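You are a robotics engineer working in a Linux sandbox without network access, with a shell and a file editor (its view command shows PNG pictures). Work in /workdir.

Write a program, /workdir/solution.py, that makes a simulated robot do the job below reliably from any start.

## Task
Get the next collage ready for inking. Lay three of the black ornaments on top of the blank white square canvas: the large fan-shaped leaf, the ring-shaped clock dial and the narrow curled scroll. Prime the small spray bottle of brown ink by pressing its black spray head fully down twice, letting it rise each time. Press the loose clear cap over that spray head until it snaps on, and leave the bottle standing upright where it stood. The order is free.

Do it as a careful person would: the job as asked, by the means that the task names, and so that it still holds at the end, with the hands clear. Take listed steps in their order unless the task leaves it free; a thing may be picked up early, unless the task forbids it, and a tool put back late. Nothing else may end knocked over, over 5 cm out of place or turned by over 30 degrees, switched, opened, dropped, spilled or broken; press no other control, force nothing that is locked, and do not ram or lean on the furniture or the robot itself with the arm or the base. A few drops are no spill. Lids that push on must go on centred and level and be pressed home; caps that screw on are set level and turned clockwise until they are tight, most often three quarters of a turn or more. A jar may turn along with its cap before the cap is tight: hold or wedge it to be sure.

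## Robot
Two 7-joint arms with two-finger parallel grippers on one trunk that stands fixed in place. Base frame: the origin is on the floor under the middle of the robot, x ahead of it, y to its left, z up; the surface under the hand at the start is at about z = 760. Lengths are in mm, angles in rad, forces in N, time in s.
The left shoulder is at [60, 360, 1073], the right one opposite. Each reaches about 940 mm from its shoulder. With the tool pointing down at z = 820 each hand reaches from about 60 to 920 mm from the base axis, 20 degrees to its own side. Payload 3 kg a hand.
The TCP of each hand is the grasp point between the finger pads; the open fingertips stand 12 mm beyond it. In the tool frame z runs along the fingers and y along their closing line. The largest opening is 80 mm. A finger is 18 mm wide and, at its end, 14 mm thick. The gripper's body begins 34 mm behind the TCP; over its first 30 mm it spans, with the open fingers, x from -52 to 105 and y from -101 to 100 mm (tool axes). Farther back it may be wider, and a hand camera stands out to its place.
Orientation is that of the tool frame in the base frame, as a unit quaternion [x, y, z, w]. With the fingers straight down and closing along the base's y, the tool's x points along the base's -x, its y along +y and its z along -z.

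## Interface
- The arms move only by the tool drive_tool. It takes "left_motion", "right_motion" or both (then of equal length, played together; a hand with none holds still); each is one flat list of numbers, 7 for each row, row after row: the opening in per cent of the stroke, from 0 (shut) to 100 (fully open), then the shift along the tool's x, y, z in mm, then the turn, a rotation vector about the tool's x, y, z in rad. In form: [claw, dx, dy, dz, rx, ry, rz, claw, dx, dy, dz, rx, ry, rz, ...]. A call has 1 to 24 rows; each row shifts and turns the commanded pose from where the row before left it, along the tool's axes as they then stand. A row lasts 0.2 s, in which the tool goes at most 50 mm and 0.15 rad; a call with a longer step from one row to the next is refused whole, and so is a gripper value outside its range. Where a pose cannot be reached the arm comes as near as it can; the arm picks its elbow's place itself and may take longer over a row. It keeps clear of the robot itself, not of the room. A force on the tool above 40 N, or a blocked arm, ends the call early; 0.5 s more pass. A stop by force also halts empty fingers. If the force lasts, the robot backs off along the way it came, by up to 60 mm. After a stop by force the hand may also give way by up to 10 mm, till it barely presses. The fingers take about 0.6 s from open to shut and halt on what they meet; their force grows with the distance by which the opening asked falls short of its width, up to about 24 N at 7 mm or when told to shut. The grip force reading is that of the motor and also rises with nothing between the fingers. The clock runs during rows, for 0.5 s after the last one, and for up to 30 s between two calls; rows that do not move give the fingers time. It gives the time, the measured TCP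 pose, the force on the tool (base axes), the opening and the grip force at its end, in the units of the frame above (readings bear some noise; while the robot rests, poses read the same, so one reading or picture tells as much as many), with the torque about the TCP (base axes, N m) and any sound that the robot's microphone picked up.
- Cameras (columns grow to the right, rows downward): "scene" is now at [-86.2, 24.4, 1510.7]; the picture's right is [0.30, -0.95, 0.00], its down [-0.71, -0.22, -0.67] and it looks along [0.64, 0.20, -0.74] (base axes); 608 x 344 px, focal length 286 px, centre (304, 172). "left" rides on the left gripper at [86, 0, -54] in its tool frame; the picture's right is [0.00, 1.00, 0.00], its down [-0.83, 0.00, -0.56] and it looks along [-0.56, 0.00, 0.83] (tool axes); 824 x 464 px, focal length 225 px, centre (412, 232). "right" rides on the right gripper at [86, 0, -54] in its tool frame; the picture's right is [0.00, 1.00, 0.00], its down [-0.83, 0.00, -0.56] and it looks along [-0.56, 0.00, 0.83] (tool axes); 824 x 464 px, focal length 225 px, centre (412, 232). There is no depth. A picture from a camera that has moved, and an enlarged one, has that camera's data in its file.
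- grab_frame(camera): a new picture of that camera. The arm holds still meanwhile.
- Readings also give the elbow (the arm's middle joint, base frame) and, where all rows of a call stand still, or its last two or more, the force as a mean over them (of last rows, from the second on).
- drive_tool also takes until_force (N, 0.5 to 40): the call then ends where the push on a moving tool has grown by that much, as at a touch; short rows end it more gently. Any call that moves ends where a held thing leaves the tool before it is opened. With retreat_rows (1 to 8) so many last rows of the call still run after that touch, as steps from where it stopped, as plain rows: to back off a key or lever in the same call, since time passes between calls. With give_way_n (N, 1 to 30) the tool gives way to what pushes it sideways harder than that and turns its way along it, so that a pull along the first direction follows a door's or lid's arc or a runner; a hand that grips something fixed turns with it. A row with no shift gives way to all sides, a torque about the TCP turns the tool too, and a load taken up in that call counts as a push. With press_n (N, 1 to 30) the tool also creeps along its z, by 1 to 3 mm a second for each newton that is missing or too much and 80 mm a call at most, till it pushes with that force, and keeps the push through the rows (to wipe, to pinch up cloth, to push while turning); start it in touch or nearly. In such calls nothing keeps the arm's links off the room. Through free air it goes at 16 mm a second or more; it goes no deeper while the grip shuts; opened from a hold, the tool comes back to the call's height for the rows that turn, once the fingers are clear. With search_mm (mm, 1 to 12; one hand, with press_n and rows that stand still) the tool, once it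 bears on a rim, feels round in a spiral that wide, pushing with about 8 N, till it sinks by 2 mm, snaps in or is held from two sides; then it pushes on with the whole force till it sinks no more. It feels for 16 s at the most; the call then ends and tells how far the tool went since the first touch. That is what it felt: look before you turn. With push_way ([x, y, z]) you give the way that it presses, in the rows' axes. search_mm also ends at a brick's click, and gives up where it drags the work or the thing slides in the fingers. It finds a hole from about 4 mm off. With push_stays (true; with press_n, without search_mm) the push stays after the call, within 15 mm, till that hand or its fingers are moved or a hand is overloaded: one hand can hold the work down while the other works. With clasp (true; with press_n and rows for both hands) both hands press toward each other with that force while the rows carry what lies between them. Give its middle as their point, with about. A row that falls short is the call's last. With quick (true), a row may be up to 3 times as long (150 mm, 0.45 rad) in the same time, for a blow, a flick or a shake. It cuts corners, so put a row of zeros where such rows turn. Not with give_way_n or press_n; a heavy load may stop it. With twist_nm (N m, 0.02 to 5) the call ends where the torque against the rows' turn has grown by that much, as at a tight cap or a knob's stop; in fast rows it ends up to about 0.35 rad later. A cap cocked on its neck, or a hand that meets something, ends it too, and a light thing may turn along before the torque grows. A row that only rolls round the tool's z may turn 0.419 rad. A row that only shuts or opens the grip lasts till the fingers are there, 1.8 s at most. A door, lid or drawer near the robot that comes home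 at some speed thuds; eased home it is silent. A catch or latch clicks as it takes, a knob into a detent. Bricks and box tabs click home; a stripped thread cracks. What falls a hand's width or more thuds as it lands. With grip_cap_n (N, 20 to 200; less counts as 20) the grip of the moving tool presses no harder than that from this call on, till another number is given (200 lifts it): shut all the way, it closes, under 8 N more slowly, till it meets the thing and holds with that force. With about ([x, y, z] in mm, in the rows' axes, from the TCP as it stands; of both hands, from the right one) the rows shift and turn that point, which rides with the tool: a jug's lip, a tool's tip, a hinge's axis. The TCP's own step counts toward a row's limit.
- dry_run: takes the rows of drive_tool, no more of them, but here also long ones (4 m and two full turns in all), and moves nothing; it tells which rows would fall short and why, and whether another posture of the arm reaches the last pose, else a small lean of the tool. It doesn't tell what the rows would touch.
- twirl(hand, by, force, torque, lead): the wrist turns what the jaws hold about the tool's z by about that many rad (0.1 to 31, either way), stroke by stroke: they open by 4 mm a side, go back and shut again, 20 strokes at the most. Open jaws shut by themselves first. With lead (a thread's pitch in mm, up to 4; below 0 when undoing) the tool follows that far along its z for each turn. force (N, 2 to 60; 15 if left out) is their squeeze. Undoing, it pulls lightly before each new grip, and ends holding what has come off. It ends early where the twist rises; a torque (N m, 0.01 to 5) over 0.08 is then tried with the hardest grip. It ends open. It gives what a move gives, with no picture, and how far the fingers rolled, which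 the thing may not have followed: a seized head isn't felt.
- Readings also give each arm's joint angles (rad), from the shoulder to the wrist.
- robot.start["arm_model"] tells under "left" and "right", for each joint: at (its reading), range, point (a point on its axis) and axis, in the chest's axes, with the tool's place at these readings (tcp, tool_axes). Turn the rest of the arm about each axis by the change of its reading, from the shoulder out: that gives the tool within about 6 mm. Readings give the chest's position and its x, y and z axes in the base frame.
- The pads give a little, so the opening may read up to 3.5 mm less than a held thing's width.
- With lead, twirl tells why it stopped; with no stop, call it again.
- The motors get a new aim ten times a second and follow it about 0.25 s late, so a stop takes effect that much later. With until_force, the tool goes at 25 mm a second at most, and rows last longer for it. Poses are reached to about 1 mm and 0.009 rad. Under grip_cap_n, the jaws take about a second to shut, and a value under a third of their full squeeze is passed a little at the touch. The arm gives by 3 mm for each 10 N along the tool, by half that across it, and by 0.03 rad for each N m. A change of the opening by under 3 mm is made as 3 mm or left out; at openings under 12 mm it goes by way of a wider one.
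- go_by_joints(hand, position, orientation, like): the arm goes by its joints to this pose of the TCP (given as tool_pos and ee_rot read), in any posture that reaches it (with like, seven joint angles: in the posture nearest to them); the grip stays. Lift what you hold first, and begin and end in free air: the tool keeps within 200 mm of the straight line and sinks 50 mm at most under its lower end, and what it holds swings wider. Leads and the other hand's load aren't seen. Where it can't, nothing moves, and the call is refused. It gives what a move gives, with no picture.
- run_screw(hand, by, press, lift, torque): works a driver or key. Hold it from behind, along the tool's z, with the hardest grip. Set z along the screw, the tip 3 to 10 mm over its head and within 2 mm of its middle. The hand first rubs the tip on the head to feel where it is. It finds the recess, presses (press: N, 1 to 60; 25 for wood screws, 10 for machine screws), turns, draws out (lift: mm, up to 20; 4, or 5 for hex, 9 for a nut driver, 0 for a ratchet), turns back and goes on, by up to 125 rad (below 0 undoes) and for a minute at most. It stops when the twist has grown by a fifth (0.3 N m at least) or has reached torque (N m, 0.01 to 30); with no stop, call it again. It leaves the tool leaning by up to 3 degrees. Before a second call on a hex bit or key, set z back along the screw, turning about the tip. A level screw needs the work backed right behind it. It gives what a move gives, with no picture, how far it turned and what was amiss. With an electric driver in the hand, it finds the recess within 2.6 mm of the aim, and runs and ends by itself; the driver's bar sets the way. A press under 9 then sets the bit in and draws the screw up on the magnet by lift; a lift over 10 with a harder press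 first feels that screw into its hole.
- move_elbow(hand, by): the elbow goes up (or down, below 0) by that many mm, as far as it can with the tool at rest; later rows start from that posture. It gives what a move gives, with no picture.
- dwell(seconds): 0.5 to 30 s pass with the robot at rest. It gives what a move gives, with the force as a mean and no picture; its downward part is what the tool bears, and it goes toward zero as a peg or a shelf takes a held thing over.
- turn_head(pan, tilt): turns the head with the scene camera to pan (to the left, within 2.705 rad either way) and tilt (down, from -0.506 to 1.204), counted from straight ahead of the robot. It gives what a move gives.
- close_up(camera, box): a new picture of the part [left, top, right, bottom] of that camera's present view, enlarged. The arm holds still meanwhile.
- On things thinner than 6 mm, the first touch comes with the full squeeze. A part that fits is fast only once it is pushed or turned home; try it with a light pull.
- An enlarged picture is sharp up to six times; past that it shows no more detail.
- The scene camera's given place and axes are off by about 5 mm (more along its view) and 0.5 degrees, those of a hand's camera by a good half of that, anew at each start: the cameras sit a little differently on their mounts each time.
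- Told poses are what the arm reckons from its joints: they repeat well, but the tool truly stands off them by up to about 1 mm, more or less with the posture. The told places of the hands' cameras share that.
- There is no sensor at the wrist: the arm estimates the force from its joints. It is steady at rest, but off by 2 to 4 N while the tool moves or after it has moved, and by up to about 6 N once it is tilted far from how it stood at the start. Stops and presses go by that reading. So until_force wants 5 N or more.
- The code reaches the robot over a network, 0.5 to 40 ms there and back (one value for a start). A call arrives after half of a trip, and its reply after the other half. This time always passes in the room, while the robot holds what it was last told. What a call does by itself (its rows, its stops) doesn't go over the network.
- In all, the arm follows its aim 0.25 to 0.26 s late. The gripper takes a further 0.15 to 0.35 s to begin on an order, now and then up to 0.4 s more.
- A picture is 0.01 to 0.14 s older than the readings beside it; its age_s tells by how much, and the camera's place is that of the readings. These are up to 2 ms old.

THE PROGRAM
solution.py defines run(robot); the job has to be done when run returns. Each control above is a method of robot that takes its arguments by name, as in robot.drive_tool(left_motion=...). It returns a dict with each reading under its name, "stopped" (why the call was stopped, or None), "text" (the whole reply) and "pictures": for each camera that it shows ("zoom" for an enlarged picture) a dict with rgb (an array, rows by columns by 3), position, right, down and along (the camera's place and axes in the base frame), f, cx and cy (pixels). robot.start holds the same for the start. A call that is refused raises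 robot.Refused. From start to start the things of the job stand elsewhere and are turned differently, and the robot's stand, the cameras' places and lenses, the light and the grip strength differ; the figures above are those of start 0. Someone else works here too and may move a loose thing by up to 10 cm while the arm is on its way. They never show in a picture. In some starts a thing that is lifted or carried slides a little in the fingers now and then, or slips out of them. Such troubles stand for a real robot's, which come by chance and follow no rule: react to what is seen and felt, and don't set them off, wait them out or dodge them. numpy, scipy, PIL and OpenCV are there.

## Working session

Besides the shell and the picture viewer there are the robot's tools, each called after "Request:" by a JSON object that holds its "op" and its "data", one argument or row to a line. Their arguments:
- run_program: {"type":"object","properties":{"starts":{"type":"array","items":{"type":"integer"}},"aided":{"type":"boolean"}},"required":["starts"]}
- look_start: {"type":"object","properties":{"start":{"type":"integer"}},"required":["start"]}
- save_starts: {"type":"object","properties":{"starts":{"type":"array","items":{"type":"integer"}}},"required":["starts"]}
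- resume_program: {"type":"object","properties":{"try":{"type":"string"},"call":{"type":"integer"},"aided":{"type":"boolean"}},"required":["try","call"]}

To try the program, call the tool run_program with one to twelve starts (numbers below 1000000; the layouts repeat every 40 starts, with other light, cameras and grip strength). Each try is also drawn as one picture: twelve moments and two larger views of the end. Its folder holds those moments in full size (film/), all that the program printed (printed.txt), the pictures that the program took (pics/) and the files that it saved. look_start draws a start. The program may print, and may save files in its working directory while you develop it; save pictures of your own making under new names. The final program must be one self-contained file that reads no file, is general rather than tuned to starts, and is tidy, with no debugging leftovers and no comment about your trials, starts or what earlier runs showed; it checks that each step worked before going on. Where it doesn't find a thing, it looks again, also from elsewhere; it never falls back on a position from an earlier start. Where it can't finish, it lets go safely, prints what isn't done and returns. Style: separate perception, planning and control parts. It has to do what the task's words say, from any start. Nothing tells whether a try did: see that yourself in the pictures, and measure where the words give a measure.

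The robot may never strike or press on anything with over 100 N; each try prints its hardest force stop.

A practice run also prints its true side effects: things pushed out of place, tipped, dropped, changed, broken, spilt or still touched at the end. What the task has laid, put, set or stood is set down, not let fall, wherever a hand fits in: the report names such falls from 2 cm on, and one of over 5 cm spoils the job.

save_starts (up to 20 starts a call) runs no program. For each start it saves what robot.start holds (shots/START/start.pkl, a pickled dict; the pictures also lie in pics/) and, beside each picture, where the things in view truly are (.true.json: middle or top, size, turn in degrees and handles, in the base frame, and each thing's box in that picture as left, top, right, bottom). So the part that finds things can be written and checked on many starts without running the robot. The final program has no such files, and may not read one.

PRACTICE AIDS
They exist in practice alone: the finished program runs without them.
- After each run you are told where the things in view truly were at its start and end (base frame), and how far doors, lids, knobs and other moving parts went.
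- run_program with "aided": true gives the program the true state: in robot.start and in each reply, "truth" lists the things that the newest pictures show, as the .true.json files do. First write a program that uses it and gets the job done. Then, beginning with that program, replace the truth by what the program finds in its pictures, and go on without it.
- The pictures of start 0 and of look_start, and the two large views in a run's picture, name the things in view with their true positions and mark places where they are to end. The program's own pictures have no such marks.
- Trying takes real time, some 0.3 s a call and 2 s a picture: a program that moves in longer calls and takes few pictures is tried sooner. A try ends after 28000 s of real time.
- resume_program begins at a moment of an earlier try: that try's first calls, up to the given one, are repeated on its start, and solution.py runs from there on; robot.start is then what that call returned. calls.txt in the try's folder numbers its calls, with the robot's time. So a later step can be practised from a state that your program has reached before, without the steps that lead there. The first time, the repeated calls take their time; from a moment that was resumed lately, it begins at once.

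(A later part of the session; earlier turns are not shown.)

```bash
cd /workdir; cat p/1_geom.py p/2_perc.py
```

```text
"""Lays three ornaments on the canvas, primes the brown spray bottle and snaps its cap on."""

from collections import namedtuple
from contextlib import suppress
from functools import partial

import cv2
import numpy as np
from scipy import ndimage
from scipy.optimize import least_squares, minimize
from scipy.spatial.transform import Rotation

# ======================================================================
# Geometry (mm, rad, N; base frame unless said otherwise)
# ======================================================================

TABLE_Z = 760.0
WORK_AREA = np.array([170.0, -620.0]), np.array([960.0, 620.0])
CLEAR_Z = TABLE_Z + 170.0                           # with the TCP this high, the hand passes over everything

COLLAR_Z, COLLAR_RADIUS = TABLE_Z + 76.0, 13.2      # the widest black part of the bottle
SPIGOT_Z, SPIGOT_LENGTH = TABLE_Z + 88.0, 7.0       # the part that the cap slides onto
HEAD_Z, HEAD_RADIUS, HEAD_TRAVEL = TABLE_Z + 104.0, 7.2, 5.0
BOTTLE_RADIUS = 15.0
CAP_HEIGHT, CAP_RADIUS = 31.0, 11.2
CAP_TOP_Z = TABLE_Z + CAP_HEIGHT - 1.0

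TOOL_DOWN = np.diag([-1.0, 1.0, -1.0])
SIGNS = {"left": 1.0, "right": -1.0}
SHOULDERS = {side: np.array([60.0, sign * 360.0, 1073.0]) for side, sign in SIGNS.items()}
TIP, PAD, FINGER = 12.3, 18.0, 14.0                 # a finger's length beyond the TCP, its width and thickness
STROKE = 80.0


def turn(vector):
    return Rotation.from_rotvec(vector).as_matrix()


def turn2(angle):
    c, s = np.cos(angle), np.sin(angle)
    return np.array([[c, -s], [s, c]])


def heading(angle):
    return np.array([np.cos(angle), np.sin(angle)])


def wrap(angle):
    return (angle + np.pi) % (2 * np.pi) - np.pi


def at_height(xy, z):
    """Points of the plan (..., 2) lifted to the height z."""
    xy = np.asarray(xy, float)[..., :2]
    return np.concatenate([xy, np.broadcast_to(z, xy.shape[:-1])[..., None]], axis=-1)


def square(centre, half):
    return at_height(centre[:2] + half * np.array([[-1.0, -1.0], [-1.0, 1.0], [1.0, 1.0], [1.0, -1.0]]), centre[2])


def hull(points):
    return cv2.convexHull(points[:, :2].astype(np.float32))[:, 0]


class Pose:
    """A tool pose: the TCP, the heading that its camera looks along, and a lean off the vertical."""

    def __init__(self, point, yaw=0.0, lean=(0.0, 0.0)):
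        self.point = np.array(point, float)
        self.yaw = float(yaw)
        self.lean = np.array(lean, float)

    @classmethod
    def from_axes(cls, point, axes):
        swing = np.cross([0.0, 0.0, -1.0], axes[:, 2])
        size = np.linalg.norm(swing)
        swing = swing * (np.arctan2(size, -axes[2, 2]) / size if size > 1e-9 else 0.0)
        flat = turn(-swing) @ axes @ TOOL_DOWN
        return cls(point, np.arctan2(flat[1, 0], flat[0, 0]), swing[:2])

    @classmethod
    def pitched(cls, point, yaw, pitch):
        """A pose that leans about the closing line of the fingers."""
        return cls(point, yaw, pitch * heading(yaw + np.pi / 2))

    @property
    def axes(self):
        return turn([*self.lean, 0.0]) @ turn([0.0, 0.0, self.yaw]) @ TOOL_DOWN

    def place(self, points):
        """Where points that ride with the tool are."""
        return self.point + points @ self.axes.T

    def moved(self, shift):
        return Pose(self.point + shift, self.yaw, self.lean)

    def raised(self, by):
        return self.moved([0.0, 0.0, by])

    def at_z(self, z):
        return Pose(at_height(self.point, z), self.yaw, self.lean)

    def step_to(self, other):
        """The shift and turn, in this pose's axes, that lead to another pose."""
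        axes = self.axes.T
        return [*axes @ (other.point - self.point), *Rotation.from_matrix(axes @ other.axes).as_rotvec()]

    def toward(self, other, share):
        return Pose(self.point + share * (other.point - self.point),
                    self.yaw + share * (other.yaw - self.yaw),
                    self.lean + share * (other.lean - self.lean))


class Patch:
    """A rectangle of the plan as a raster: rows run along x, columns along y."""

    def __init__(self, low, high, step):
        self.low, self.step = np.array(low, float), float(step)
        self.shape = tuple(np.round((np.array(high) - self.low) / step).astype(int) + 1)

    @classmethod
    def around(cls, centre, half, step):
        return cls(np.array(centre[:2]) - half, np.array(centre[:2]) + half, step)

    def points(self):
        return self.to_plan(np.stack(np.indices(self.shape), axis=-1))

    def to_plan(self, cells):
        return self.low + np.asarray(cells) * self.step

    def to_cells(self, xy):
        return (np.asarray(xy)[..., :2] - self.low) / self.step

    def sample(self, raster, xy, outside=0.0):
        cells = np.moveaxis(self.to_cells(xy), -1, 0)
        return ndimage.map_coordinates(raster, cells, order=1, cval=outside)

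    def fill(self, outline):
        raster = np.zeros(self.shape, np.uint8)
        corners = np.round(self.to_cells(outline)[:, ::-1] * 16).astype(np.int32)
        return cv2.fillPoly(raster, [corners], 1, shift=4).astype(bool)


class View:
    """A picture with its camera. The columns of axes are the picture's right, its down and its line of sight."""

    def __init__(self, rgb, position, axes, focal, centre):
        self.rgb, self.position, self.axes = rgb, np.array(position, float), np.array(axes, float)
        self.focal, self.centre = float(focal), np.array(centre, float)

    @classmethod
    def from_picture(cls, picture):
        axes = np.column_stack([picture["right"], picture["down"], picture["along"]])
        return cls(picture["rgb"], picture["position"], Rotation.from_matrix(axes).as_matrix(),
                   picture["f"], (picture["cx"], picture["cy"]))

    def corrected(self, mount_error):
        """The view with its camera shifted and turned (six numbers, in the camera's own axes)."""
        return View(self.rgb, self.position + self.axes @ mount_error[:3],
                    self.axes @ turn(mount_error[3:]), self.focal, self.centre)

    def project(self, points):
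        local = (np.asarray(points, float) - self.position) @ self.axes
        return self.centre + self.focal * local[..., :2] / np.maximum(local[..., 2:], 1e-3)

    def on_plane(self, pixels, z):
        rays = at_height((np.asarray(pixels, float) - self.centre) / self.focal, 1.0) @ self.axes.T
        return self.position[:2] + rays[..., :2] * ((z - self.position[2]) / rays[..., 2:])

    def slide_to(self, points, z):
        """Where the lines of sight through these points meet the level plane z."""
        rays = np.asarray(points, float) - self.position
        return self.position[:2] + rays[..., :2] * ((z - self.position[2]) / rays[..., 2:])

    def sees(self, points, border=1.0):
        pixels = self.project(points)
        return np.all((pixels > border) & (pixels < np.array(self.rgb.shape[1::-1]) - border), axis=-1)

    def plan(self, patch, z):
        """The picture as it would lie on the level plane z, and where it covers the patch."""
        points = at_height(patch.points(), z)
        pixels = (self.project(points) - 0.5).astype(np.float32)
        source = self.rgb.astype(np.float32)
        shrink = np.median(np.linalg.norm(np.diff(pixels[:, patch.shape[1] // 2], axis=0), axis=-1))
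        if shrink > 1.5:
            source = cv2.GaussianBlur(source, (0, 0), min(0.4 * shrink, 5.0))
        return cv2.remap(source, pixels, None, cv2.INTER_LINEAR, borderMode=cv2.BORDER_REPLICATE), self.sees(points)


# ======================================================================
# Perception
# ======================================================================

def grey(rgb):
    return rgb @ np.array([0.3, 0.5, 0.2], np.float32)


def blur(raster, sigma):
    return cv2.GaussianBlur(raster, (0, 0), sigma)


def fit_mount_error(views, spot):
    """How a hand camera really sits on its mount, from several views of one flat, patterned spot.

    Returns its shift and turn, or None if too little is matched.
    """
    patch = Patch.around(spot, 150.0, 0.35)
    sift = cv2.SIFT_create(3000)
    features = []
    for view in views:
        image, seen = view.plan(patch, TABLE_Z)
        mask = cv2.erode(seen.astype(np.uint8), np.ones((15, 15)))
        keys, codes = sift.detectAndCompute(grey(image).astype(np.uint8), mask)
        features.append((patch.to_plan(np.array([key.pt[::-1] for key in keys]).reshape(-1, 2)), codes))
    pairs = []
    for i in range(len(views)):
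        for j in range(i):
            (first, first_codes), (second, second_codes) = features[i], features[j]
            if min(len(first), len(second)) < 20:
                continue
            near = (np.linalg.norm(first[:, None] - second[None], axis=-1) < 20.0).astype(np.uint8)
            matches = cv2.BFMatcher().knnMatch(first_codes, second_codes, k=2, mask=near)
            good = np.array([(m[0].queryIdx, m[0].trainIdx) for m in matches
                             if len(m) == 2 and m[0].distance < 0.6 * m[1].distance]).reshape(-1, 2)
            if len(good) >= 20:
                pairs.append((i, views[i].project(at_height(first[good[:, 0]], TABLE_Z)),
                              j, views[j].project(at_height(second[good[:, 1]], TABLE_Z))))
    if len(pairs) < 4:
        return None

    def gaps(error):
        fixed = [view.corrected(error) for view in views]
        return np.concatenate([fixed[i].on_plane(a, spot[2]) - fixed[j].on_plane(b, spot[2]) for i, a, j, b in pairs])

    spread = np.array([3.0, 3.0, 3.0, 0.005, 0.005, 0.005])
    error = np.zeros(6)
    for scale in (3.0, 0.4):
        error = least_squares(lambda guess: np.concatenate([gaps(guess).ravel(), guess / spread]), error,
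                              loss="cauchy", f_scale=scale, x_scale=spread).x
    log('calib', error, len(gaps(error)), np.median(np.linalg.norm(gaps(error), axis=-1)))  #DEV
    return error if np.median(np.linalg.norm(gaps(error), axis=-1)) < 1.0 else None


def black_plastic(image, seen, step):
    """How much each place looks like black plastic, from 0 to 1. Ink is as dark, but browner."""
    smooth = blur(image, max(0.3 / step, 0.7))
    level = grey(smooth)
    light = seen & (level >= np.percentile(level[seen], 70))
    neutral = light & (smooth[..., 0] > 0.85 * smooth[..., 2])
    if neutral.sum() > 0.05 * light.sum():
        white = np.median(smooth[neutral], axis=0)
    else:
        white = np.full(3, np.median(smooth[light].max(axis=-1)), np.float32)
    shade = smooth / np.maximum(white, 1.0)
    dark = np.clip((0.5 - shade.max(axis=-1)) / 0.22, 0, 1)
    warmth = (shade[..., 0] - shade[..., 2]) / (shade.mean(axis=-1) + 0.05)
    plastic = dark * np.interp(warmth, [-0.45, -0.22, -0.02, 0.19], [0, 1, 1, 0]).astype(np.float32) * seen
    strongest = ndimage.maximum_filter(blur(plastic, 2.0 / step), int(50 / step))
    return np.minimum(plastic / np.maximum(0.9 * strongest, 0.3), 1.0)


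def dark_lines(image, seen, step, width):
    """Dark lines as complex numbers of size below 1, whose angle is twice that of the line's normal."""
    level = blur(np.log(grey(image) + 25.0), 0.4 * width / step)
    xx, yy, xy = (cv2.Sobel(level, cv2.CV_32F, dy, dx) / 4 for dx, dy in ((2, 0), (0, 2), (1, 1)))
    bend = (xx - yy + 2j * xy) * (width / step) ** 2
    return bend / (abs(bend) + 0.25) * seen


def circle(radius, count=72):
    return radius * heading(np.linspace(0, 2 * np.pi, count, endpoint=False)).T


def densify(outline, step):
    """Evenly spaced points along a closed outline."""
    closed = np.vstack([outline, outline[:1]])
    run = np.concatenate([[0], np.cumsum(np.linalg.norm(np.diff(closed, axis=0), axis=1))])
    along = np.arange(0, run[-1], step)
    return np.column_stack([np.interp(along, run, closed[:, k]) for k in (0, 1)])


def signed_distance(mask, step):
    """Distance to the edge of a mask in mm, below zero inside it."""
    return step * (ndimage.distance_transform_edt(~mask) - ndimage.distance_transform_edt(mask))


class Shape:
    """A flat ornament: its outline about its centre of mass, and the parts that must all show.

    A part is a set of weighted probes on the ornament and just off it.
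    """

    def __init__(self, name, outline, thickness, least, rings=()):
        self.name, self.thickness, self.least, self.round = name, thickness, least, bool(rings)
        self.outline = np.array(outline, float)
        self.rim = densify(self.outline, 1.0)
        self.parts = [self.ring_probes(radius) for radius in rings] or [self.outline_probes()]

    @staticmethod
    def weighted(*groups):
        return (np.vstack([points for points, _ in groups]),
                np.concatenate([np.full(len(points), share / len(points)) for points, share in groups]))

    def ring_probes(self, radius):
        probes, weights = self.weighted((circle(radius), 0.6), (circle(radius - 2.4), -0.2), (circle(radius + 2.4), -0.2))
        return probes, weights * np.exp(-2j * np.arctan2(probes[:, 1], probes[:, 0]))

    def outline_probes(self):
        patch = Patch.around((0, 0), 48.0, 0.25)
        depth = signed_distance(patch.fill(self.outline), patch.step)[::4, ::4]
        points = patch.points()[::4, ::4]
        return self.weighted((points[abs(depth + 1.2) < 0.5], 0.65), (points[abs(depth - 1.4) < 0.5], -1.0),
                             (points[::3, ::3][depth[::3, ::3] < -2.0], 0.35))

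    def variants(self):
        """The ways it may show in a plan: turned, face down or, for a ring, tipped."""
        if self.round:
            return [np.eye(2)] + [turn2(a) @ np.diag([squash, 1.0]) @ turn2(-a)
                                  for squash in (1.07, 0.93, 0.86, 0.79, 0.72) for a in np.arange(12) * np.pi / 12]
        return [turn2(a) @ np.diag([1.0, side]) for side in (1, -1) for a in np.arange(60) * np.pi / 30]

    def evidence(self, view, patch, z):
        """The map of a view that the probes are weighed on."""
        image, seen = view.plan(patch, z)
        if seen.sum() < 400:
            return np.zeros(patch.shape, np.float32)
        if not self.round:
            return black_plastic(image, seen, patch.step)
        no_darker_than_plastic = np.maximum(image, 0.3 * np.percentile(grey(image)[seen], 70))
        return dark_lines(no_darker_than_plastic, seen, patch.step, 2.4)


LEAF = Shape("leaf", [
    (-33.3, 2), (-28, -11.5), (-22, -12.5), (-14.5, -7), (-12.5, 8), (-10, -11), (-6.8, -15), (-7, -23.5),
    (-0.5, -26), (2.5, -32.5), (5, -36), (6, -39), (9.5, -40.5), (13, -38.5), (12, -34), (13.5, -31),
    (17.5, -30), (19.5, -27.5), (19.5, -21), (17, -18.5), (18, -13), (9.5, 2), (22.5, -10.5), (33, -10.5),
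    (35, -3), (31, 9), (15.5, 15.5), (-3.5, 27), (-9.5, 29), (-14.5, 30), (-20, 29.5), (-27.5, 19.5),
    (-29, 10)], thickness=5.0, least=0.55)
SCROLL = Shape("scroll", [
    (-30.5, 13.5), (-30, 11), (-27, 9.5), (-25, 12), (-25, 14.5), (-21.5, 15.5), (-19, 12.5), (-14, 7),
    (-17.5, 1), (-19, 4), (-21.5, 4), (-23.5, 1), (-22, -2), (-20, -3.5), (-12.5, -3.5), (-10.5, -4.5),
< truncated lines 343-387 >
...ells = sorted(map(tuple, np.argwhere(top)), key=lambda cell: -score[cell])
    return [(float(score[cell]), cell) for cell in cells[:count]]


def match_shape(shape, raster, patch, every, count):
    """The best places of a shape in its map of evidence, as (score, centre, variant)."""
    raster = ndimage.gaussian_filter(raster, 0.3 * every)[::every, ::every]
    variants = shape.variants()
    best, which = np.full(raster.shape, -1.0, np.float32), np.zeros(raster.shape, int)
    for k, variant in enumerate(variants):
        score = np.min([correlate(raster, every * patch.step, probes @ variant.T, weights)
                        for probes, weights in shape.parts], axis=0)
        which[score > best] = k
        best = np.maximum(best, score)
    return [(score, patch.to_plan(every * np.array(cell)), variants[which[cell]])
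            for score, cell in peaks(best, patch, 15.0 / every, count)]


def footprint(view, z, step):
    """The part of the work area that a view covers on the level plane z."""
    height, width = view.rgb.shape[:2]
    corners = view.on_plane([(0, 0), (width, 0), (0, height), (width, height)], z)
    low = np.clip(corners.min(axis=0), *WORK_AREA)
    return Patch(low, np.maximum(np.clip(corners.max(axis=0), *WORK_AREA), low + 30.0), step)


def search_ornament(shape, view):
    """Likely places of an ornament in a wide view, as (score, centre)."""
    z = TABLE_Z + 3.0
    patch = footprint(view, z, 0.6)
    return [(score, at_height(centre, z))
            for score, centre, _ in match_shape(shape, shape.evidence(view, patch, z), patch, 2, 4)]


class Evidence:
    """How well poses of a shape agree with some close views of one place."""

    def __init__(self, shape, views, near, half):
        self.shape, self.views, self.z = shape, views, near[2]
        self.patch = Patch.around(near, half, 0.3)
        self.sharp = [shape.evidence(view, self.patch, self.z) for view in views]
        self.soft = [ndimage.gaussian_filter(raster, 2.0) for raster in self.sharp]
        self.spatial = len(views) > 1 or shape.round        # whether the views tell height and tip

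    def agreement(self, ornament, rasters, combine=np.mean):
        return combine([(self.patch.sample(raster, view.slide_to(ornament.place(probes), self.z)) @ weights).real
                        for view, raster in zip(self.views, rasters) for probes, weights in self.shape.parts])

    def refine(self, *guesses):
        """The pose that agrees best, near the best of the guesses."""
        ornament = max(guesses, key=lambda guess: self.agreement(guess, self.soft))
        free = [True, True, self.spatial, not self.shape.round, self.spatial, self.spatial]
        steps = np.diag([1.0, 1.0, 1.5, 0.04, 0.06, 0.06])[free]
        options = dict(initial_simplex=np.eye(len(steps) + 1, len(steps)), xatol=0.03, fatol=1e-4)
        for rasters in (self.soft, self.sharp):
            fit = minimize(lambda u: -self.agreement(ornament.nudged(u @ steps), rasters), np.zeros(len(steps)),
                           method="Nelder-Mead", options=options)
            ornament = ornament.nudged(fit.x @ steps)
        ornament.match = self.agreement(ornament, self.sharp[:1], np.min)
        ornament.covered = covered_spot(ornament, self.views[0])
        return ornament


def locate_ornament(shape, views, near, half):
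    """The pose of an ornament in space from close views, of which the first looks straight down on it."""
    evidence = Evidence(shape, views, near, half)
    found = match_shape(shape, evidence.sharp[0], evidence.patch, 3, 1)
    if not found:
        return None
    _, centre, variant = found[0]
    heights, tips = [near[2]], [(0.0, 0.0)]
    if evidence.spatial:
        heights = TABLE_Z + np.arange(1, 48, 2.5)
        if shape.round:
            tips += [size * heading(a) for size in (0.12, 0.24, 0.36, 0.48) for a in np.arange(12) * np.pi / 6]
    return evidence.refine(*[Ornament(shape, at_height(views[0].slide_to(at_height(centre, near[2]), z), z),
                                      np.eye(2) if shape.round else variant, tip) for z in heights for tip in tips])


def locate_held_ring(shape, view, pose):
    """The pose of a ring that the fingers of a hand in this pose hold across its middle."""
    guesses = [Ornament(shape, pose.point + depth * pose.axes[:, 2], np.eye(2), pose.lean + tip * pose.axes[:2, 1])
               for depth in np.arange(-4.0, TIP) for tip in np.arange(-0.5, 0.51, 0.05)]
    return Evidence(shape, [view], pose.point + 6.0 * pose.axes[:, 2], 70.0).refine(*guesses)


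def covered_spot(ornament, view):
    """Where the rim of a ring passes under something pale, or None if it lies in the open."""
    if not ornament.shape.round:
        return None
    level = blur(grey(view.rgb.astype(np.float32)), 1.0)
    band = ornament.place(np.array([0.85, 0.88, 0.91, 0.94, 0.97, 1.0])[:, None, None] * ornament.shape.outline)
    rows_columns = np.moveaxis(view.project(band)[..., ::-1], -1, 0) - 0.5
    darkest = ndimage.map_coordinates(level, rows_columns, order=1).min(axis=0) / np.percentile(level, 85)
    pale = ndimage.minimum_filter1d(darkest, 4, mode="wrap") > 0.65
    log('  covered', ndimage.minimum_filter1d(darkest, 4, mode="wrap").max())  #DEV
    return band[-2][pale].mean(axis=0) if pale.any() else None


def locate_sheet(view, near, spot):
    """Points of the plan on the bare paper that shows at a spot, and how far each lies from its border."""
    patch = Patch.around(near, 210.0, 2.0)
    image, seen = view.plan(patch, TABLE_Z + 1.0)
    tone = np.log(blur(image, 0.7) + 10.0)
    nearby = np.linalg.norm(patch.points() - view.slide_to(spot, TABLE_Z + 1.0), axis=-1) < 15.0
    bright = nearby & (tone[..., 0] >= np.median(tone[nearby, 0]))
    tone -= np.median(tone[bright], axis=0)
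    paper = ndimage.binary_opening(seen & (np.ptp(tone, axis=-1) < 0.16) & (tone[..., 0] > -0.4), iterations=2)
    labels, count = ndimage.label(paper)
    sheet = paper & (labels == np.bincount(labels[nearby & paper], minlength=1).argmax())
    return patch.points()[sheet], -signed_distance(sheet, patch.step)[sheet]


def merge(candidates, apart=25.0):
    """Candidates (score, place), the best first, without those that lie next to a better one."""
    kept = []
    for score, place in sorted(candidates, key=lambda candidate: -candidate[0]):
        if all(np.linalg.norm(place - other) > apart for _, other in kept):
            kept.append((score, place))
    return kept


def edges(image, seen, step, sigma, faint):
    """Edges as complex numbers (x + iy) of size below 1 that point to the brighter side."""
    level = blur(np.log(grey(image) + 10.0), sigma / step)
    slope = (cv2.Sobel(level, cv2.CV_32F, 0, 1) + 1j * cv2.Sobel(level, cv2.CV_32F, 1, 0)) / (8 * step)
    return slope / (abs(slope) + faint) * seen


def locate_disc(view, near, radius, half):
    """Centre, radius and match of a dark disc at the height of near, from a view straight down on it."""
    patch = Patch.around(near, half + radius + 3.0, 0.2)
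    field = edges(*view.plan(patch, near[2]), patch.step, 0.3, 0.08)
    unit = circle(1.0)
    weights = (unit[:, 0] - 1j * unit[:, 1]) / len(unit)
    _, cell, size = max((*peaks(correlate(field, patch.step, size * unit, weights) + 1.0, patch, 5.0, 1)[0], size)
                        for size in radius + np.array([-0.5, 0.0, 0.5]))
    start = np.array([*patch.to_plan(cell), size])
    fit = minimize(lambda u: -(patch.sample(field, u[:2] + u[2] * unit) @ weights).real, start, method="Nelder-Mead",
                   options=dict(initial_simplex=start + 0.3 * np.eye(4, 3), xatol=0.01, fatol=1e-5))
    return at_height(fit.x[:2], near[2]), fit.x[2], -fit.fun


class Canvas:
    """The square canvas: the centre of its top and the turn of its sides."""

    HALF, TOP = 75.0, TABLE_Z + 17.0
    RIM = densify(square(np.zeros(3), HALF)[:, :2], 3.0)
    INWARD = -np.sign(RIM) * (abs(RIM) > HALF - 0.01)

    def __init__(self, centre, angle, match=0.0):
        self.centre, self.angle, self.match = at_height(centre, self.TOP), angle, match

    @classmethod
    def probes(cls, angle):
        return cls.RIM @ turn2(angle).T, (cls.INWARD @ turn2(angle).T @ [1, -1j]) / len(cls.RIM)

    @property
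    def rim(self):
        return self.centre[:2] + self.RIM @ turn2(self.angle).T

    def margin(self, points):
        """How far points lie inside its edge."""
        return self.HALF - abs((points[..., :2] - self.centre[:2]) @ turn2(self.angle)).max(axis=-1)


def match_canvas(views, patch, count):
    """The best places of a bright square of the canvas's size in these views."""
    plans = [view.plan(patch, Canvas.TOP) for view in views]
    field = sum(edges(image, seen, patch.step, 1.5, 0.02) for image, seen in plans)
    field = field / np.maximum(sum(seen.astype(int) for _, seen in plans), 1)
    angles = np.radians(np.arange(0, 90, 2))
    scores = np.array([correlate(field, patch.step, *Canvas.probes(angle)) for angle in angles])
    return [Canvas(patch.to_plan(cell), angles[scores.argmax(axis=0)[cell]], score)
            for score, cell in peaks(scores.max(axis=0), patch, 60.0, count)]


def search_canvas(views):
    return [(canvas.match, canvas.centre) for canvas in match_canvas(views, Patch(*WORK_AREA, 1.5), 3)]


def locate_canvas(view, near):
    found = match_canvas([view], Patch.around(near, 220.0, 1.0), 1)
    return found[0] if found else None


def canvas_shows(view, canvas):
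    """How well the part of the canvas's edge that is in view shows where it is expected, from 0 to 1."""
    patch = Patch.around(canvas.centre, 120.0, 1.0)
    field = edges(*view.plan(patch, Canvas.TOP), patch.step, 1.5, 0.02)
    probes, weights = Canvas.probes(canvas.angle)
    share = view.sees(at_height(canvas.centre[:2] + probes, Canvas.TOP)).mean()
    near = np.linalg.norm(patch.points() - canvas.centre[:2], axis=-1) < 4.0
    return correlate(field, patch.step, probes, weights)[near].max() / max(share, 0.3)


def is_blank(view, canvas, outline, held):
    """Whether nothing dark shows on the canvas within an outline, but for the thing that is held over it."""
    patch = Patch.around(canvas.centre, 110.0, 0.5)
    image, seen = view.plan(patch, Canvas.TOP)
    seen &= canvas.margin(patch.points()) > 2.0
    seen &= ndimage.distance_transform_edt(~patch.fill(hull(view.slide_to(held, Canvas.TOP)))) * patch.step > 12.0
    level = blur(grey(image), 1.0)
    log('  blank', np.sum(seen & patch.fill(hull(outline))) / 4, np.sum(seen & patch.fill(hull(outline)) & (level < 0.45 * np.median(level[seen]))) / 4)  #DEV
    return np.sum(seen & patch.fill(hull(outline)) & (level < 0.45 * np.median(level[seen]))) * patch.step ** 2 < 8.0


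def against_clutter(field, patch, radius, order, floor):
    """How well a field of edges (order 1) or lines (order 2) follows a circle, against the clutter around it."""
    clutter = np.sqrt(blur(abs(field).astype(np.float32) ** 2, 12.0 / patch.step)) + floor
    unit = circle(1.0, 48)
    return np.maximum(correlate(field, patch.step, radius * unit, (unit @ [1, -1j]) ** order / len(unit)), 0) / clutter


def roundness(view, patch, z, radius):
    """How well the edge of a dark level disc shows at each place."""
    return against_clutter(edges(*view.plan(patch, z), patch.step, 0.9, 0.5), patch, radius, 1, 0.003)


def colour_share(view, patch, z, test, radius):
    """The share of the plan round each place, at the height z, whose colour passes a test."""
    image, seen = view.plan(patch, z)
    shade = blur(image, 0.8 / patch.step) / max(np.percentile(view.rgb.max(axis=-1), 75), 1.0)
    return blur((test(*np.moveaxis(shade, -1, 0)) & seen).astype(np.float32), radius / patch.step)


def is_black(red, green, blue):
    return (np.maximum(red, blue) < 0.45) & (abs(red - green) < 0.07)


def is_brown(red, green, blue):
    return (red > 1.35 * green) & (red > 1.45 * blue) & (red > 0.2)


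def brown_ink(view, patch):
    """How plainly brown ink shows below the collar of a bottle that stands at each place, from 0 to 1."""
    shares = [colour_share(view, patch, TABLE_Z + height, is_brown, 8.0) for height in (5, 20, 35, 50)]
    return np.minimum(np.mean(shares, axis=0) / 0.08, 1.0)


def search_bottle(view):
    """Likely places of the bottle: a round black collar and head over brown ink."""
    patch = footprint(view, COLLAR_Z, 0.8)
    black = np.min([colour_share(view, patch, z, is_black, 4.0) for z in (COLLAR_Z, COLLAR_Z + 14.0)], axis=0)
    shape = roundness(view, patch, COLLAR_Z, COLLAR_RADIUS) + roundness(view, patch, HEAD_Z - 1.0, HEAD_RADIUS)
    score = black * shape * (0.2 + 0.8 * brown_ink(view, patch))
    return [(value, at_height(patch.to_plan(cell), COLLAR_Z)) for value, cell in peaks(score, patch, 20.0, 3)]


def search_cap(view):
    """Likely places of the clear cap: round edges and a thin dark rim, with the table showing through."""
    patch = footprint(view, CAP_TOP_Z, 0.7)
    image, seen = view.plan(patch, CAP_TOP_Z)
    shape = roundness(view, patch, CAP_TOP_Z, CAP_RADIUS) + roundness(view, patch, TABLE_Z + 1.0, CAP_RADIUS)
    rim = against_clutter(dark_lines(image, seen, patch.step, 2.2), patch, CAP_RADIUS - 0.6, 2, 0.01)
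    level = grey(image)
    darkest = ndimage.minimum_filter(blur(level, 1.5), int(2 * CAP_RADIUS / patch.step))
    clear = np.interp(darkest / np.maximum(blur(level, 30.0), 1.0), [0.3, 0.6], [0.3, 1.0])
    return [(score, at_height(patch.to_plan(cell), CAP_TOP_Z))
            for score, cell in peaks(clear * np.sqrt(shape * rim), patch, 15.0, 3)]


def locate_band(view, near, radii, sign, spread):
    """Centre and match of a level ring, pale (sign 1) or dark (-1), from the arc of it that faces the camera."""
    patch = Patch.around(near, radii[1] + 6.0, 0.1)
    field = edges(*view.plan(patch, near[2]), patch.step, 0.15, 0.15)
    toward = view.position - near
    unit = heading(np.arctan2(toward[1], toward[0]) + np.linspace(-spread, spread, 60)).T
    probes = np.vstack([radius * unit for radius in radii])
    weights = np.concatenate([way * sign * (unit @ [1, -1j]) for way in (1, -1)]) / len(probes)
    score = correlate(field, patch.step, probes, weights) * (np.linalg.norm(patch.points() - near[:2], axis=-1) < 4.5)
    start = patch.to_plan(np.unravel_index(score.argmax(), score.shape))
    fit = minimize(lambda centre: -(patch.sample(field, centre + probes) @ weights).real, start, method="Nelder-Mead",
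                   options=dict(initial_simplex=start + 0.1 * np.eye(3, 2), xatol=0.005, fatol=1e-6))
    return at_height(fit.x, near[2]), -fit.fun


def locate_mouth(view, near):
    """The mouth of the held cap, which shows pale against the black pump."""
    return locate_band(view, near, (10.5, 11.58), 1, 1.05)


def locate_seat(view, near):
    """The dark ring round the spigot that the cap comes to sit on."""
    return locate_band(view, at_height(near, SPIGOT_Z - SPIGOT_LENGTH), (10.3, 12.9), -1, 1.3)
```

```bash
cd /workdir; cat p/3_plan.py; cat p/9_dev.py; cat lib.py; cat lg.sh xb.sh xm.sh; cat x/head.py
```

```text
# ======================================================================
# Planning
# ======================================================================

Grip = namedtuple("Grip", "middle angle width cost")
Pick = namedtuple("Pick", "side pose pitch width opening rim")
Hold = namedtuple("Hold", "pose slide")

YAWS = np.radians(np.arange(0, 360, 10))
PITCHES = (0.0, -0.05, 0.05, -0.1, 0.1, -0.17, 0.17, -0.26, 0.26, -0.38, 0.38, 0.52)
LEANS = (0.0, -0.06, 0.06, -0.12, 0.12, -0.18, 0.18)


def shortfall(room, wanted, least):
    """A cost that is 0 with all the room that is wanted, grows to 1, and is forbidding under the least."""
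    return np.clip((wanted - room) / (wanted - least), 0, None) + 20.0 * (room < least)


def azimuth(side, points):
    away = np.asarray(points)[..., :2] - SHOULDERS[side][:2]
    return np.arctan2(away[..., 1], away[..., 0])


def middle_yaw(side, points):
    """The heading of a hand at these points that has its last joint in the middle of its range."""
    return azimuth(side, points) - SIGNS[side] * np.pi / 4


def plain_posture(side, pose):
    """Joint angles near those that reach a pose with the elbow straight over the arm."""
    sign, bearing = SIGNS[side], azimuth(side, pose.point)
    return np.array([-sign * bearing, 0.0, 0.0, 2.0, 0.0, 1.0, sign * (pose.yaw - bearing)])


def wound(side, pose):
    """The pose with its heading counted the way round that the wrist can turn."""
    middle = middle_yaw(side, pose.point)
    return Pose(pose.point, middle + wrap(pose.yaw - middle), pose.lean)


def reach(side, pose, points=None):
    """The room to spare, in mm, when an arm takes this pose, or its orientation at the given points."""
    points = pose.point if points is None else points
    along = pose.axes[:, 2]
    arm = points - 207.0 * along - SHOULDERS[side]
    height = arm @ along
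    radius = np.linalg.norm(arm - np.multiply.outer(height, along), axis=-1) - 88.0
    stretched = 719.0 - np.hypot(radius, height)
    folded = np.minimum(np.hypot(radius, np.maximum(arm[..., 2], 0.0)) - 190.0, radius - 120.0)
    twisted = 150.0 * (2.65 - abs(wrap(pose.yaw - middle_yaw(side, points))))
    crossed = np.linalg.norm((points - SHOULDERS[side] * [1, -1, 1])[..., :2], axis=-1) - 360.0
    return np.min([stretched, folded, twisted, crossed], axis=0)


def within_reach(side, pose):
    """The pose, leaning outward as little as it takes for the arm to get there."""
    outward = -heading(azimuth(side, pose.point) + np.pi / 2)
    poses = [Pose(pose.point, pose.yaw, pose.lean + size * outward) for size in np.arange(0.0, 0.6, 0.05)]
    return max(poses, key=lambda leaning: min(reach(side, leaning), 10.0))


def backed_off(pose):
    """The pose drawn back along its fingers to the clear height."""
    along = pose.axes[:, 2]
    return pose.moved(along * min((CLEAR_Z - pose.point[2]) / along[2], 0.0))


def bottle_gap(bottle, pose, points=None):
    """The gap between the bottle and the hand in this pose, or in its orientation at the given points."""
    points = pose.point if points is None else points
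    if bottle is None:
        return np.full(points.shape[:-1], np.inf)
    axis = at_height(np.tile(bottle[:2], (7, 1)), np.linspace(TABLE_Z, HEAD_Z, 7))
    local = (axis - points[..., None, :]) @ pose.axes
    boxes = (([-52, -101, -300], [105, 101, -34]), ([-35, -66, -34], [35, 66, TIP]))
    return np.min([np.linalg.norm(local - np.clip(local, low, high), axis=-1).min(axis=-1)
                   for low, high in boxes], axis=0) - BOTTLE_RADIUS


def tip_depth(pitch):
    """How far the lowest corner of the fingers lies under the TCP."""
    return TIP * np.cos(pitch) + PAD / 2 * abs(np.sin(pitch))


def grip_pose(middle, yaw, pitch):
    """The pose that has the low part of the fingers' ends at a point."""
    pose = Pose.pitched(middle, yaw, pitch)
    low_side = -np.sign(pose.axes[2, 0]) * max(PAD / 2 - 1.0 / max(abs(pitch), 0.1), 0.0)
    return pose.moved(at_height(-pose.axes @ [low_side, 0.0, TIP], tip_depth(pitch)))


def finger_prints(width, opening):
    """Points of the plan that the fingers sweep between these openings, ahead and to the left of the TCP."""
    across = np.linspace(width / 2 + 1.0, opening / 2 + FINGER, 6)
    return np.array([(ahead, side * left) for ahead in np.linspace(-PAD / 2, PAD / 2, 5)
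                     for left in across for side in (-1, 1)])


def pinch(rim, angle, offset):
    """Where flat pads meet an outline from both sides, and by how much their contacts miss each other."""
    local = rim @ turn2(angle)
    strip = local[abs(local[:, 0] - offset) <= PAD / 2]
    low, high = strip[:, 1].min(), strip[:, 1].max()
    one, other = strip[strip[:, 1] < low + 0.7, 0], strip[strip[:, 1] > high - 0.7, 0]
    return low, high, max(one.min() - other.max(), other.min() - one.max(), 0.0)


def grips_of(shape):
    """For each direction, the pinch of a shape that is the least upset by a small error."""
    convex = densify(hull(shape.rim), 1.0)
    grips = []
    for angle in np.radians(np.arange(0, 180, 5)):
        options = []
        for offset in np.arange(-10.0, 11.0, 2.0):
            low, high, _ = pinch(shape.rim, angle, offset)
            near = np.array([pinch(rim, angle, offset + error) for rim in (shape.rim, convex) for error in (-3, 3)])
            cost = (abs(near[:, :2] - [low, high]).max() / 1.5 + 8 * near[:, 2].mean() / (high - low)
                    + abs(offset) / 10 + (high - low) / 25)
            options.append(Grip(turn2(angle) @ [offset, (low + high) / 2], angle, high - low, cost))
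        grips.append(min(options, key=lambda grip: grip.cost))
    best = min(grip.cost for grip in grips)
    return [grip._replace(cost=grip.cost - best) for grip in grips
            if grip.width < STROKE - 11.0 and grip.cost < best + 3.0]


class Floor:
    """The free room in the plan round a place, between the things that lie there."""

    def __init__(self, centre, things, half=160.0):
        self.patch = Patch.around(centre, half, 1.0)
        taken = np.zeros(self.patch.shape, bool)
        taken[0, 0] = True
        for thing in things:
            taken |= self.patch.fill(hull(thing.rim))
        self.distance = signed_distance(taken, self.patch.step)

    def gap(self, points):
        return self.patch.sample(self.distance, points, outside=100.0).min(axis=-1)


def plan_place(pick, canvas, others, bottle, spacing=3.0):
    """The cost and pose of the best place on the canvas for a held ornament, as far into a corner as is safe.

    The hand leans a little, with the ornament, where the arm would not get there otherwise.
    """
    floor = Floor(canvas.centre, others)
    steps = np.arange(-51.0, 52.0, spacing)
    slots = np.stack(np.meshgrid(steps, steps), axis=-1).reshape(-1, 2)
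    points = at_height(canvas.centre[:2] + slots @ turn2(canvas.angle).T, Canvas.TOP + tip_depth(pick.pitch))
    outward = azimuth(pick.side, canvas.centre)
    options = []
    for yaw in YAWS:
        level = Pose.pitched(np.zeros(3), yaw, pick.pitch)
        rim = level.place(pick.rim[::5])[:, :2]
        fingers = finger_prints(pick.width, pick.width + 8.0) @ turn2(yaw).T
        margin = canvas.margin(points[:, None, :2] + rim).min(axis=-1)
        here, margin = points[margin > 2.0], margin[margin > 2.0]
        cost = (2 * shortfall(margin, 9.0, 3.0) + 2 * shortfall(floor.gap(here[:, None, :2] + rim), 8.0, 2.0)
                + shortfall(floor.gap(here[:, None, :2] + fingers), 6.0, 1.5)
                + 1.0 - np.linalg.norm(here[:, :2] + rim.mean(axis=0) - canvas.centre[:2], axis=-1) / 50.0
                + 0.03 * abs(wrap(yaw - pick.pose.yaw)))
        for lean in LEANS:
            dip = (lean * np.vstack([rim, fingers]) @ heading(outward)).max()
            pose = Pose([0.0, 0.0, dip], yaw, level.lean + lean * heading(outward + np.pi / 2))
            total = (cost + 6.0 * abs(lean) + 0.1 * dip + 2 * shortfall(reach(pick.side, pose, here), 22.0, 3.0)
                     + 2 * shortfall(bottle_gap(bottle, pose, here), 30.0, 5.0))
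            options.append((total.min(), pose.moved(here[total.argmin()])))
    return min(options, key=lambda option: option[0])


def plan_pick(ornament, canvas, others, bottle, failed, at_work):
    """The choice of arm, grip and lean that best carries an ornament to the canvas.

    Grips like those in failed are avoided, and the arm that is at work is preferred.
    """
    floor = Floor(ornament.centre, others + [canvas] * int(canvas.margin(ornament.centre) < 0.0))
    groups = {}
    for grip in grips_of(ornament.shape):
        middle = ornament.place(grip.middle[None])[0]
        ahead = ornament.spin @ heading(grip.angle)
        opening = min(grip.width + 10.0, STROKE)
        for yaw in np.arctan2(ahead[1], ahead[0]) + np.array([0.0, np.pi]):
            fingers = middle[:2] + finger_prints(grip.width, opening) @ turn2(yaw).T
            cost = (grip.cost + 2 * shortfall(floor.gap(fingers), 8.0, 0.5)
                    + 12.0 * max(abs(ornament.tip @ heading(yaw)) - 0.05, 0.0)
                    + sum(2.0 for other in failed if abs(np.sin(yaw - other.pose.yaw)) < 0.3))
            for pitch in PITCHES:
                pose = grip_pose(middle - [0.0, 0.0, ornament.shape.thickness / 2], yaw, pitch)
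                rim = at_height(ornament.rim - pose.point, -tip_depth(pitch)) @ pose.axes
                for side in SHOULDERS:
                    total = (cost + 22.0 * abs(pitch) + shortfall(reach(side, pose), 20.0, 4.0)
                             + 2 * shortfall(bottle_gap(bottle, pose), 30.0, 5.0) + 0.3 * (side != at_work)
                             + 0.03 * abs(wrap(yaw - middle_yaw(side, middle))))
                    pick = Pick(side, pose, pitch, grip.width, opening, rim)
                    groups.setdefault((side, pitch), []).append((total, pick))
    best = (np.inf, None)
    for cost, pick in sorted((min(group, key=lambda o: o[0]) for group in groups.values()), key=lambda o: o[0]):
        if cost < best[0]:
            best = min(best, (cost + plan_place(pick, canvas, others, bottle, 6.0)[0], pick), key=lambda o: o[0])
    return best[1]


def plan_holds(side, sheet, ornament, others, bottle):
    """Ways, the best first, for a hand to hold a sheet down while an ornament is slid off its far edge."""
    points, depth = sheet
    floor = Floor(ornament.centre, others, 330.0)
    options = []
    for point in points[(depth > 10.0)][::7]:
        distance = np.linalg.norm(ornament.centre[:2] - point)
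        way = (ornament.centre[:2] - point) / distance
        ahead, aside = ((points - ornament.centre[:2]) @ turn2(np.arctan2(way[1], way[0]))).T
        slide = ahead[abs(aside) < 30.0].max() - 5.0
        for pitch in (-0.3, 0.0):
            pose = grip_pose(at_height(point, TABLE_Z + 1.0), azimuth(side, point), pitch)
            cost = (2 * shortfall(distance, 240.0, 170.0) + shortfall(floor.gap(point[None]), 40.0, 22.0)
                    + shortfall(reach(side, pose), 40.0, 8.0) + shortfall(bottle_gap(bottle, pose), 30.0, 8.0)
                    + slide / 40.0 + pitch)
            options.append((cost, Hold(pose, slide * way)))
    return [hold for cost, hold in sorted(options, key=lambda option: option[0]) if cost < 20.0]


def lies_well(ornament, canvas, others):
    """Whether an ornament lies flat and wholly on the canvas, and on none of the others."""
    log('  lies', ornament.centre[2] - Canvas.TOP, np.linalg.norm(ornament.tip), canvas.margin(ornament.rim).min(), Floor(ornament.centre, others).gap(ornament.rim))  #DEV
    lower = [other for other in others if other.centre[2] < ornament.centre[2]]
    return (abs(ornament.centre[2] - Canvas.TOP) < 7.0 and np.linalg.norm(ornament.tip) < 0.2
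            and canvas.margin(ornament.rim).min() > 1.0 and Floor(ornament.centre, lower).gap(ornament.rim) > -1.5)


def plan_cap_pick(side, cap, bottle):
    """The pose that grips the standing cap near its top with the hand clear of the bottle."""
    def cost(option):
        pose, pitch = option
        return (4.0 * abs(pitch) + shortfall(reach(side, pose), 40.0, 5.0)
                + shortfall(reach(side, pose, at_height(bottle, SPIGOT_Z + 20.0)), 40.0, 5.0)
                + 2 * shortfall(bottle_gap(bottle, pose), 35.0, 2.0))

    poses = [(Pose.pitched(at_height(cap, TABLE_Z + CAP_HEIGHT - 6.0), yaw, pitch), pitch)
             for yaw in YAWS for pitch in (0.0, -0.2, -0.4, -0.6)]
    return min(poses, key=cost)[0]


def plan_route(side, start, goal):
    """Poses from start to goal that swing round the shoulder, and so never come too near it."""
    goal = wound(side, goal)
    angles = azimuth(side, [start.point, goal.point])
    radii = np.linalg.norm((np.array([start.point, goal.point]) - SHOULDERS[side])[:, :2], axis=1)
    length = np.hypot(radii.max() * (angles[1] - angles[0]), radii[1] - radii[0])
    count = int(max(length / 43.0, abs(goal.yaw - start.yaw) / 0.135)) + 1
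    route = []
    for share in np.arange(1, count + 1) / count:
        pose = start.toward(goal, share)
        pose.point[:2] = SHOULDERS[side][:2] + radii @ [1 - share, share] * heading(angles @ [1 - share, share])
        route.append(pose)
    return route


def plan_carry_height(side, start, goal, bottle):
    """A low height to carry a thing at, or a greater one where the way leads past the bottle."""
    low = TABLE_Z + 70.0
    route = plan_route(side, start.at_z(low), goal.at_z(low))
    return low if min(bottle_gap(bottle, pose) for pose in route) > 25.0 else CLEAR_Z - 20.0


import pickle, time
np.set_printoptions(precision=2, suppress=True, legacy='1.25')
LOG = open('log.txt', 'w'); STATE = {'t': 0.0, 'truth': {}, 'views': []}
JOB = ('acanthus leaf ornament', 'blank canvas', 'clock dial ornament', 'scroll ornament', 'brown ink mister', 'brown ink mister clear overcap')
def fmt(x):
    if isinstance(x, (float, np.floating)): return f'{x:.2f}'
    if isinstance(x, np.ndarray) and x.ndim == 0: return f'{float(x):.2f}'
    if isinstance(x, (tuple, list, np.ndarray)): return '(' + ' '.join(fmt(v) for v in x).replace('.00', '') + ')'
    return str(x)
def log(*a): print(f"{STATE['t']:.0f}", *map(fmt, a), file=LOG, flush=True)
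def absorb(r):
    for t in r.get('truth') or []:
        old = STATE['truth'].get(t['name'])
        if old and 'centre' in t and np.linalg.norm(np.subtract(t['centre'], old['centre'])) > 4 and t['name'] in JOB:
            log('   [truth]', t['name'], old['centre'], '->', t['centre'], t.get('tilt'))
        STATE['truth'][t['name']] = t
def note(arm):
    r = arm.readings; STATE['t'] = r['time_s']; STATE['pose'] = (arm.side, arm.pose.point, arm.pose.axes)
    extra = [l[:150] for l in r['text'].split('\n') if 'reach' in l or l.startswith('heard')]
    if extra or (r['stopped'] and 'as much as was asked' not in r['stopped']): log('   !!', arm.side, r[arm.side + '_tool_pos'], r['stopped'], extra)
    import re
    m = re.search(r'limit at (\d+) N', r['stopped'] or '')
    if m and int(m.group(1)) > 300: raise SystemError('blow-up')
def keep(reply, view):
    absorb(reply); STATE['views'].append(dict(position=view.position, axes=view.axes, focal=view.focal, centre=view.centre, t=STATE['t'], pose=STATE.get('pose')))
    pickle.dump(STATE['views'], open('views.pkl', 'wb'))
    return view
def true(name):
    for n, t in STATE['truth'].items():
        if n == name or (name in n and 'ornament' in n): return ('true', t['centre'], t.get('yaw'), t.get('tilt'))
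    return ''
def finish(): log('end', STATE.get('swivel'))
import glob, pickle, json, os, sys
import numpy as np, cv2
G = {}
src = ''.join(open(f).read() for f in sorted(glob.glob('/workdir/p/[1-5]_*.py')))
exec(compile(src, 'p', 'exec'), globals())
def log(*a): print(*a)
def true(*a): return ''
def pic(path):
    j = json.load(open(path.replace('.png', '.json')))
    return j, cv2.imread(path)[..., ::-1].copy()
def run_views(run):
    meta = pickle.load(open(f'/workdir/runs/{run}/views.pkl', 'rb'))
    files = sorted(glob.glob(f'/workdir/runs/{run}/pics/*_zoom.png'), key=lambda f: int(os.path.basename(f).split('_')[0]))
    out = []
    for f, m in zip(files, meta):
        v = View(cv2.imread(f)[..., ::-1].copy(), m['position'], m['axes'], m['focal'], m['centre']); v.t = m['t']; v.pose = m.get('pose'); v.file = f; out.append(v)
    return out
def save(name, rgb):
    rgb = np.clip(rgb,0,255).astype(np.uint8)
    cv2.imwrite(name, np.ascontiguousarray(rgb[..., ::-1]) if rgb.ndim == 3 else rgb)
def gam(im, g=0.5): return 255 * (np.clip(im,0,255) / 255.) ** g
def tile(ims, cols):
    ims=[np.dstack([i]*3) if i.ndim==2 else i for i in ims]
    h=max(i.shape[0] for i in ims);w=max(i.shape[1] for i in ims)
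    M=np.zeros(((len(ims)+cols-1)//cols*h,cols*w,3),np.float32)
    for k,i in enumerate(ims): M[k//cols*h:k//cols*h+i.shape[0],k%cols*w:k%cols*w+i.shape[1]]=i
    return M
np.set_printoptions(precision=2, suppress=True, legacy='1.25')
def mount_of(run, index):
    v = run_views(run)[index]
    j = json.load(open(v.file.replace('.png', '.json')))
    raw = View.from_picture(dict(j, rgb=v.rgb)) if 'right' in j else None
    return np.concatenate([raw.axes.T @ (v.position - raw.position), Rotation.from_matrix(raw.axes.T @ v.axes).as_rotvec()])
RUNS = sorted(glob.glob('/workdir/runs/00[78]_start*/data.pkl'))
def tag(p): return p.split('start')[1].split('/')[0]
def loadc(p):
    D = pickle.load(open(p, 'rb')); C = pickle.load(open('/workdir/calib.pkl', 'rb')); t = tag(p)
    mk = lambda d, s: View(d['rgb'], d['position'], d['axes'], d['focal'], d['centre']).corrected(C[t, s])
    D['survey'] = [mk(v, s) for s, v in D['survey']]
    D['close'] = {n: [mk(v, s) for v in l] for n, (s, l) in D['close'].items()}
    return D
def show(cs, c): return ' '.join(f"{s:.2f}{'*%.0f' % np.linalg.norm(x[:2]-c[:2]) if np.linalg.norm(x[:2]-c[:2]) < 15 else '(%.0f,%.0f)' % tuple(x[:2])}" for s, x in cs[:4])
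#!/bin/bash
# lg.sh [grep pattern] [lines] [cols]: logs of the last run call
cd /workdir; n=$(ls -d runs/* | tail -1 | cut -d_ -f1)
for d in ${n}_start*; do echo == $d $(tail -1 $d/log.txt | cut -c1-40) $(cat $d/printed.txt | tail -3); grep "${1:-TROUBLE\|!!.*reach\|!!.*left the\|!!.*thud\|!!.*limit\| hold \| slid \| pressed\|head touch\|doubted}" $d/log.txt | cut -c1-${3:-130} | head -${2:-40}; done
#!/bin/bash
cd /workdir; cat p/[1-5]_*.py p/9_dev.py x/head.py x/$1.py > solution.py; python -m py_compile solution.py
#!/bin/bash
cd /workdir; ./xb.sh $1; sed -i "s/MODEX/$2/" solution.py

def begin(robot):
    start = dict(robot.start)
    pics = dict(start.get('pictures') or {})
    for side in SHOULDERS:
        if side not in pics:
            r = robot.grab_frame(camera=side); pics[side] = r['pictures'][side]; absorb(r)
    start['pictures'] = pics
    class R:
        def __getattr__(self, n): return getattr(robot, n)
    r = R(); r.start = start
    return r
def brief(arm, tag):
    r = arm.readings; s = arm.side
    log(tag, 'p', r[s + '_tool_pos'], 'tip', round(r[s + '_tool_pos'][2] - TIP, 1), 'F', r[s + '_ft_force'], 'w', r[s + '_width'], 'g', r[s + '_gripper_force'], (r['stopped'] or '')[:70])
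def peek(arm, name, half=50):
    arm.look(square(arm.pose.point - [0, 0, 12], half))
    log('   ', name, true(name), [t.get('foot_top_z') for n, t in STATE['truth'].items() if name in n])
```

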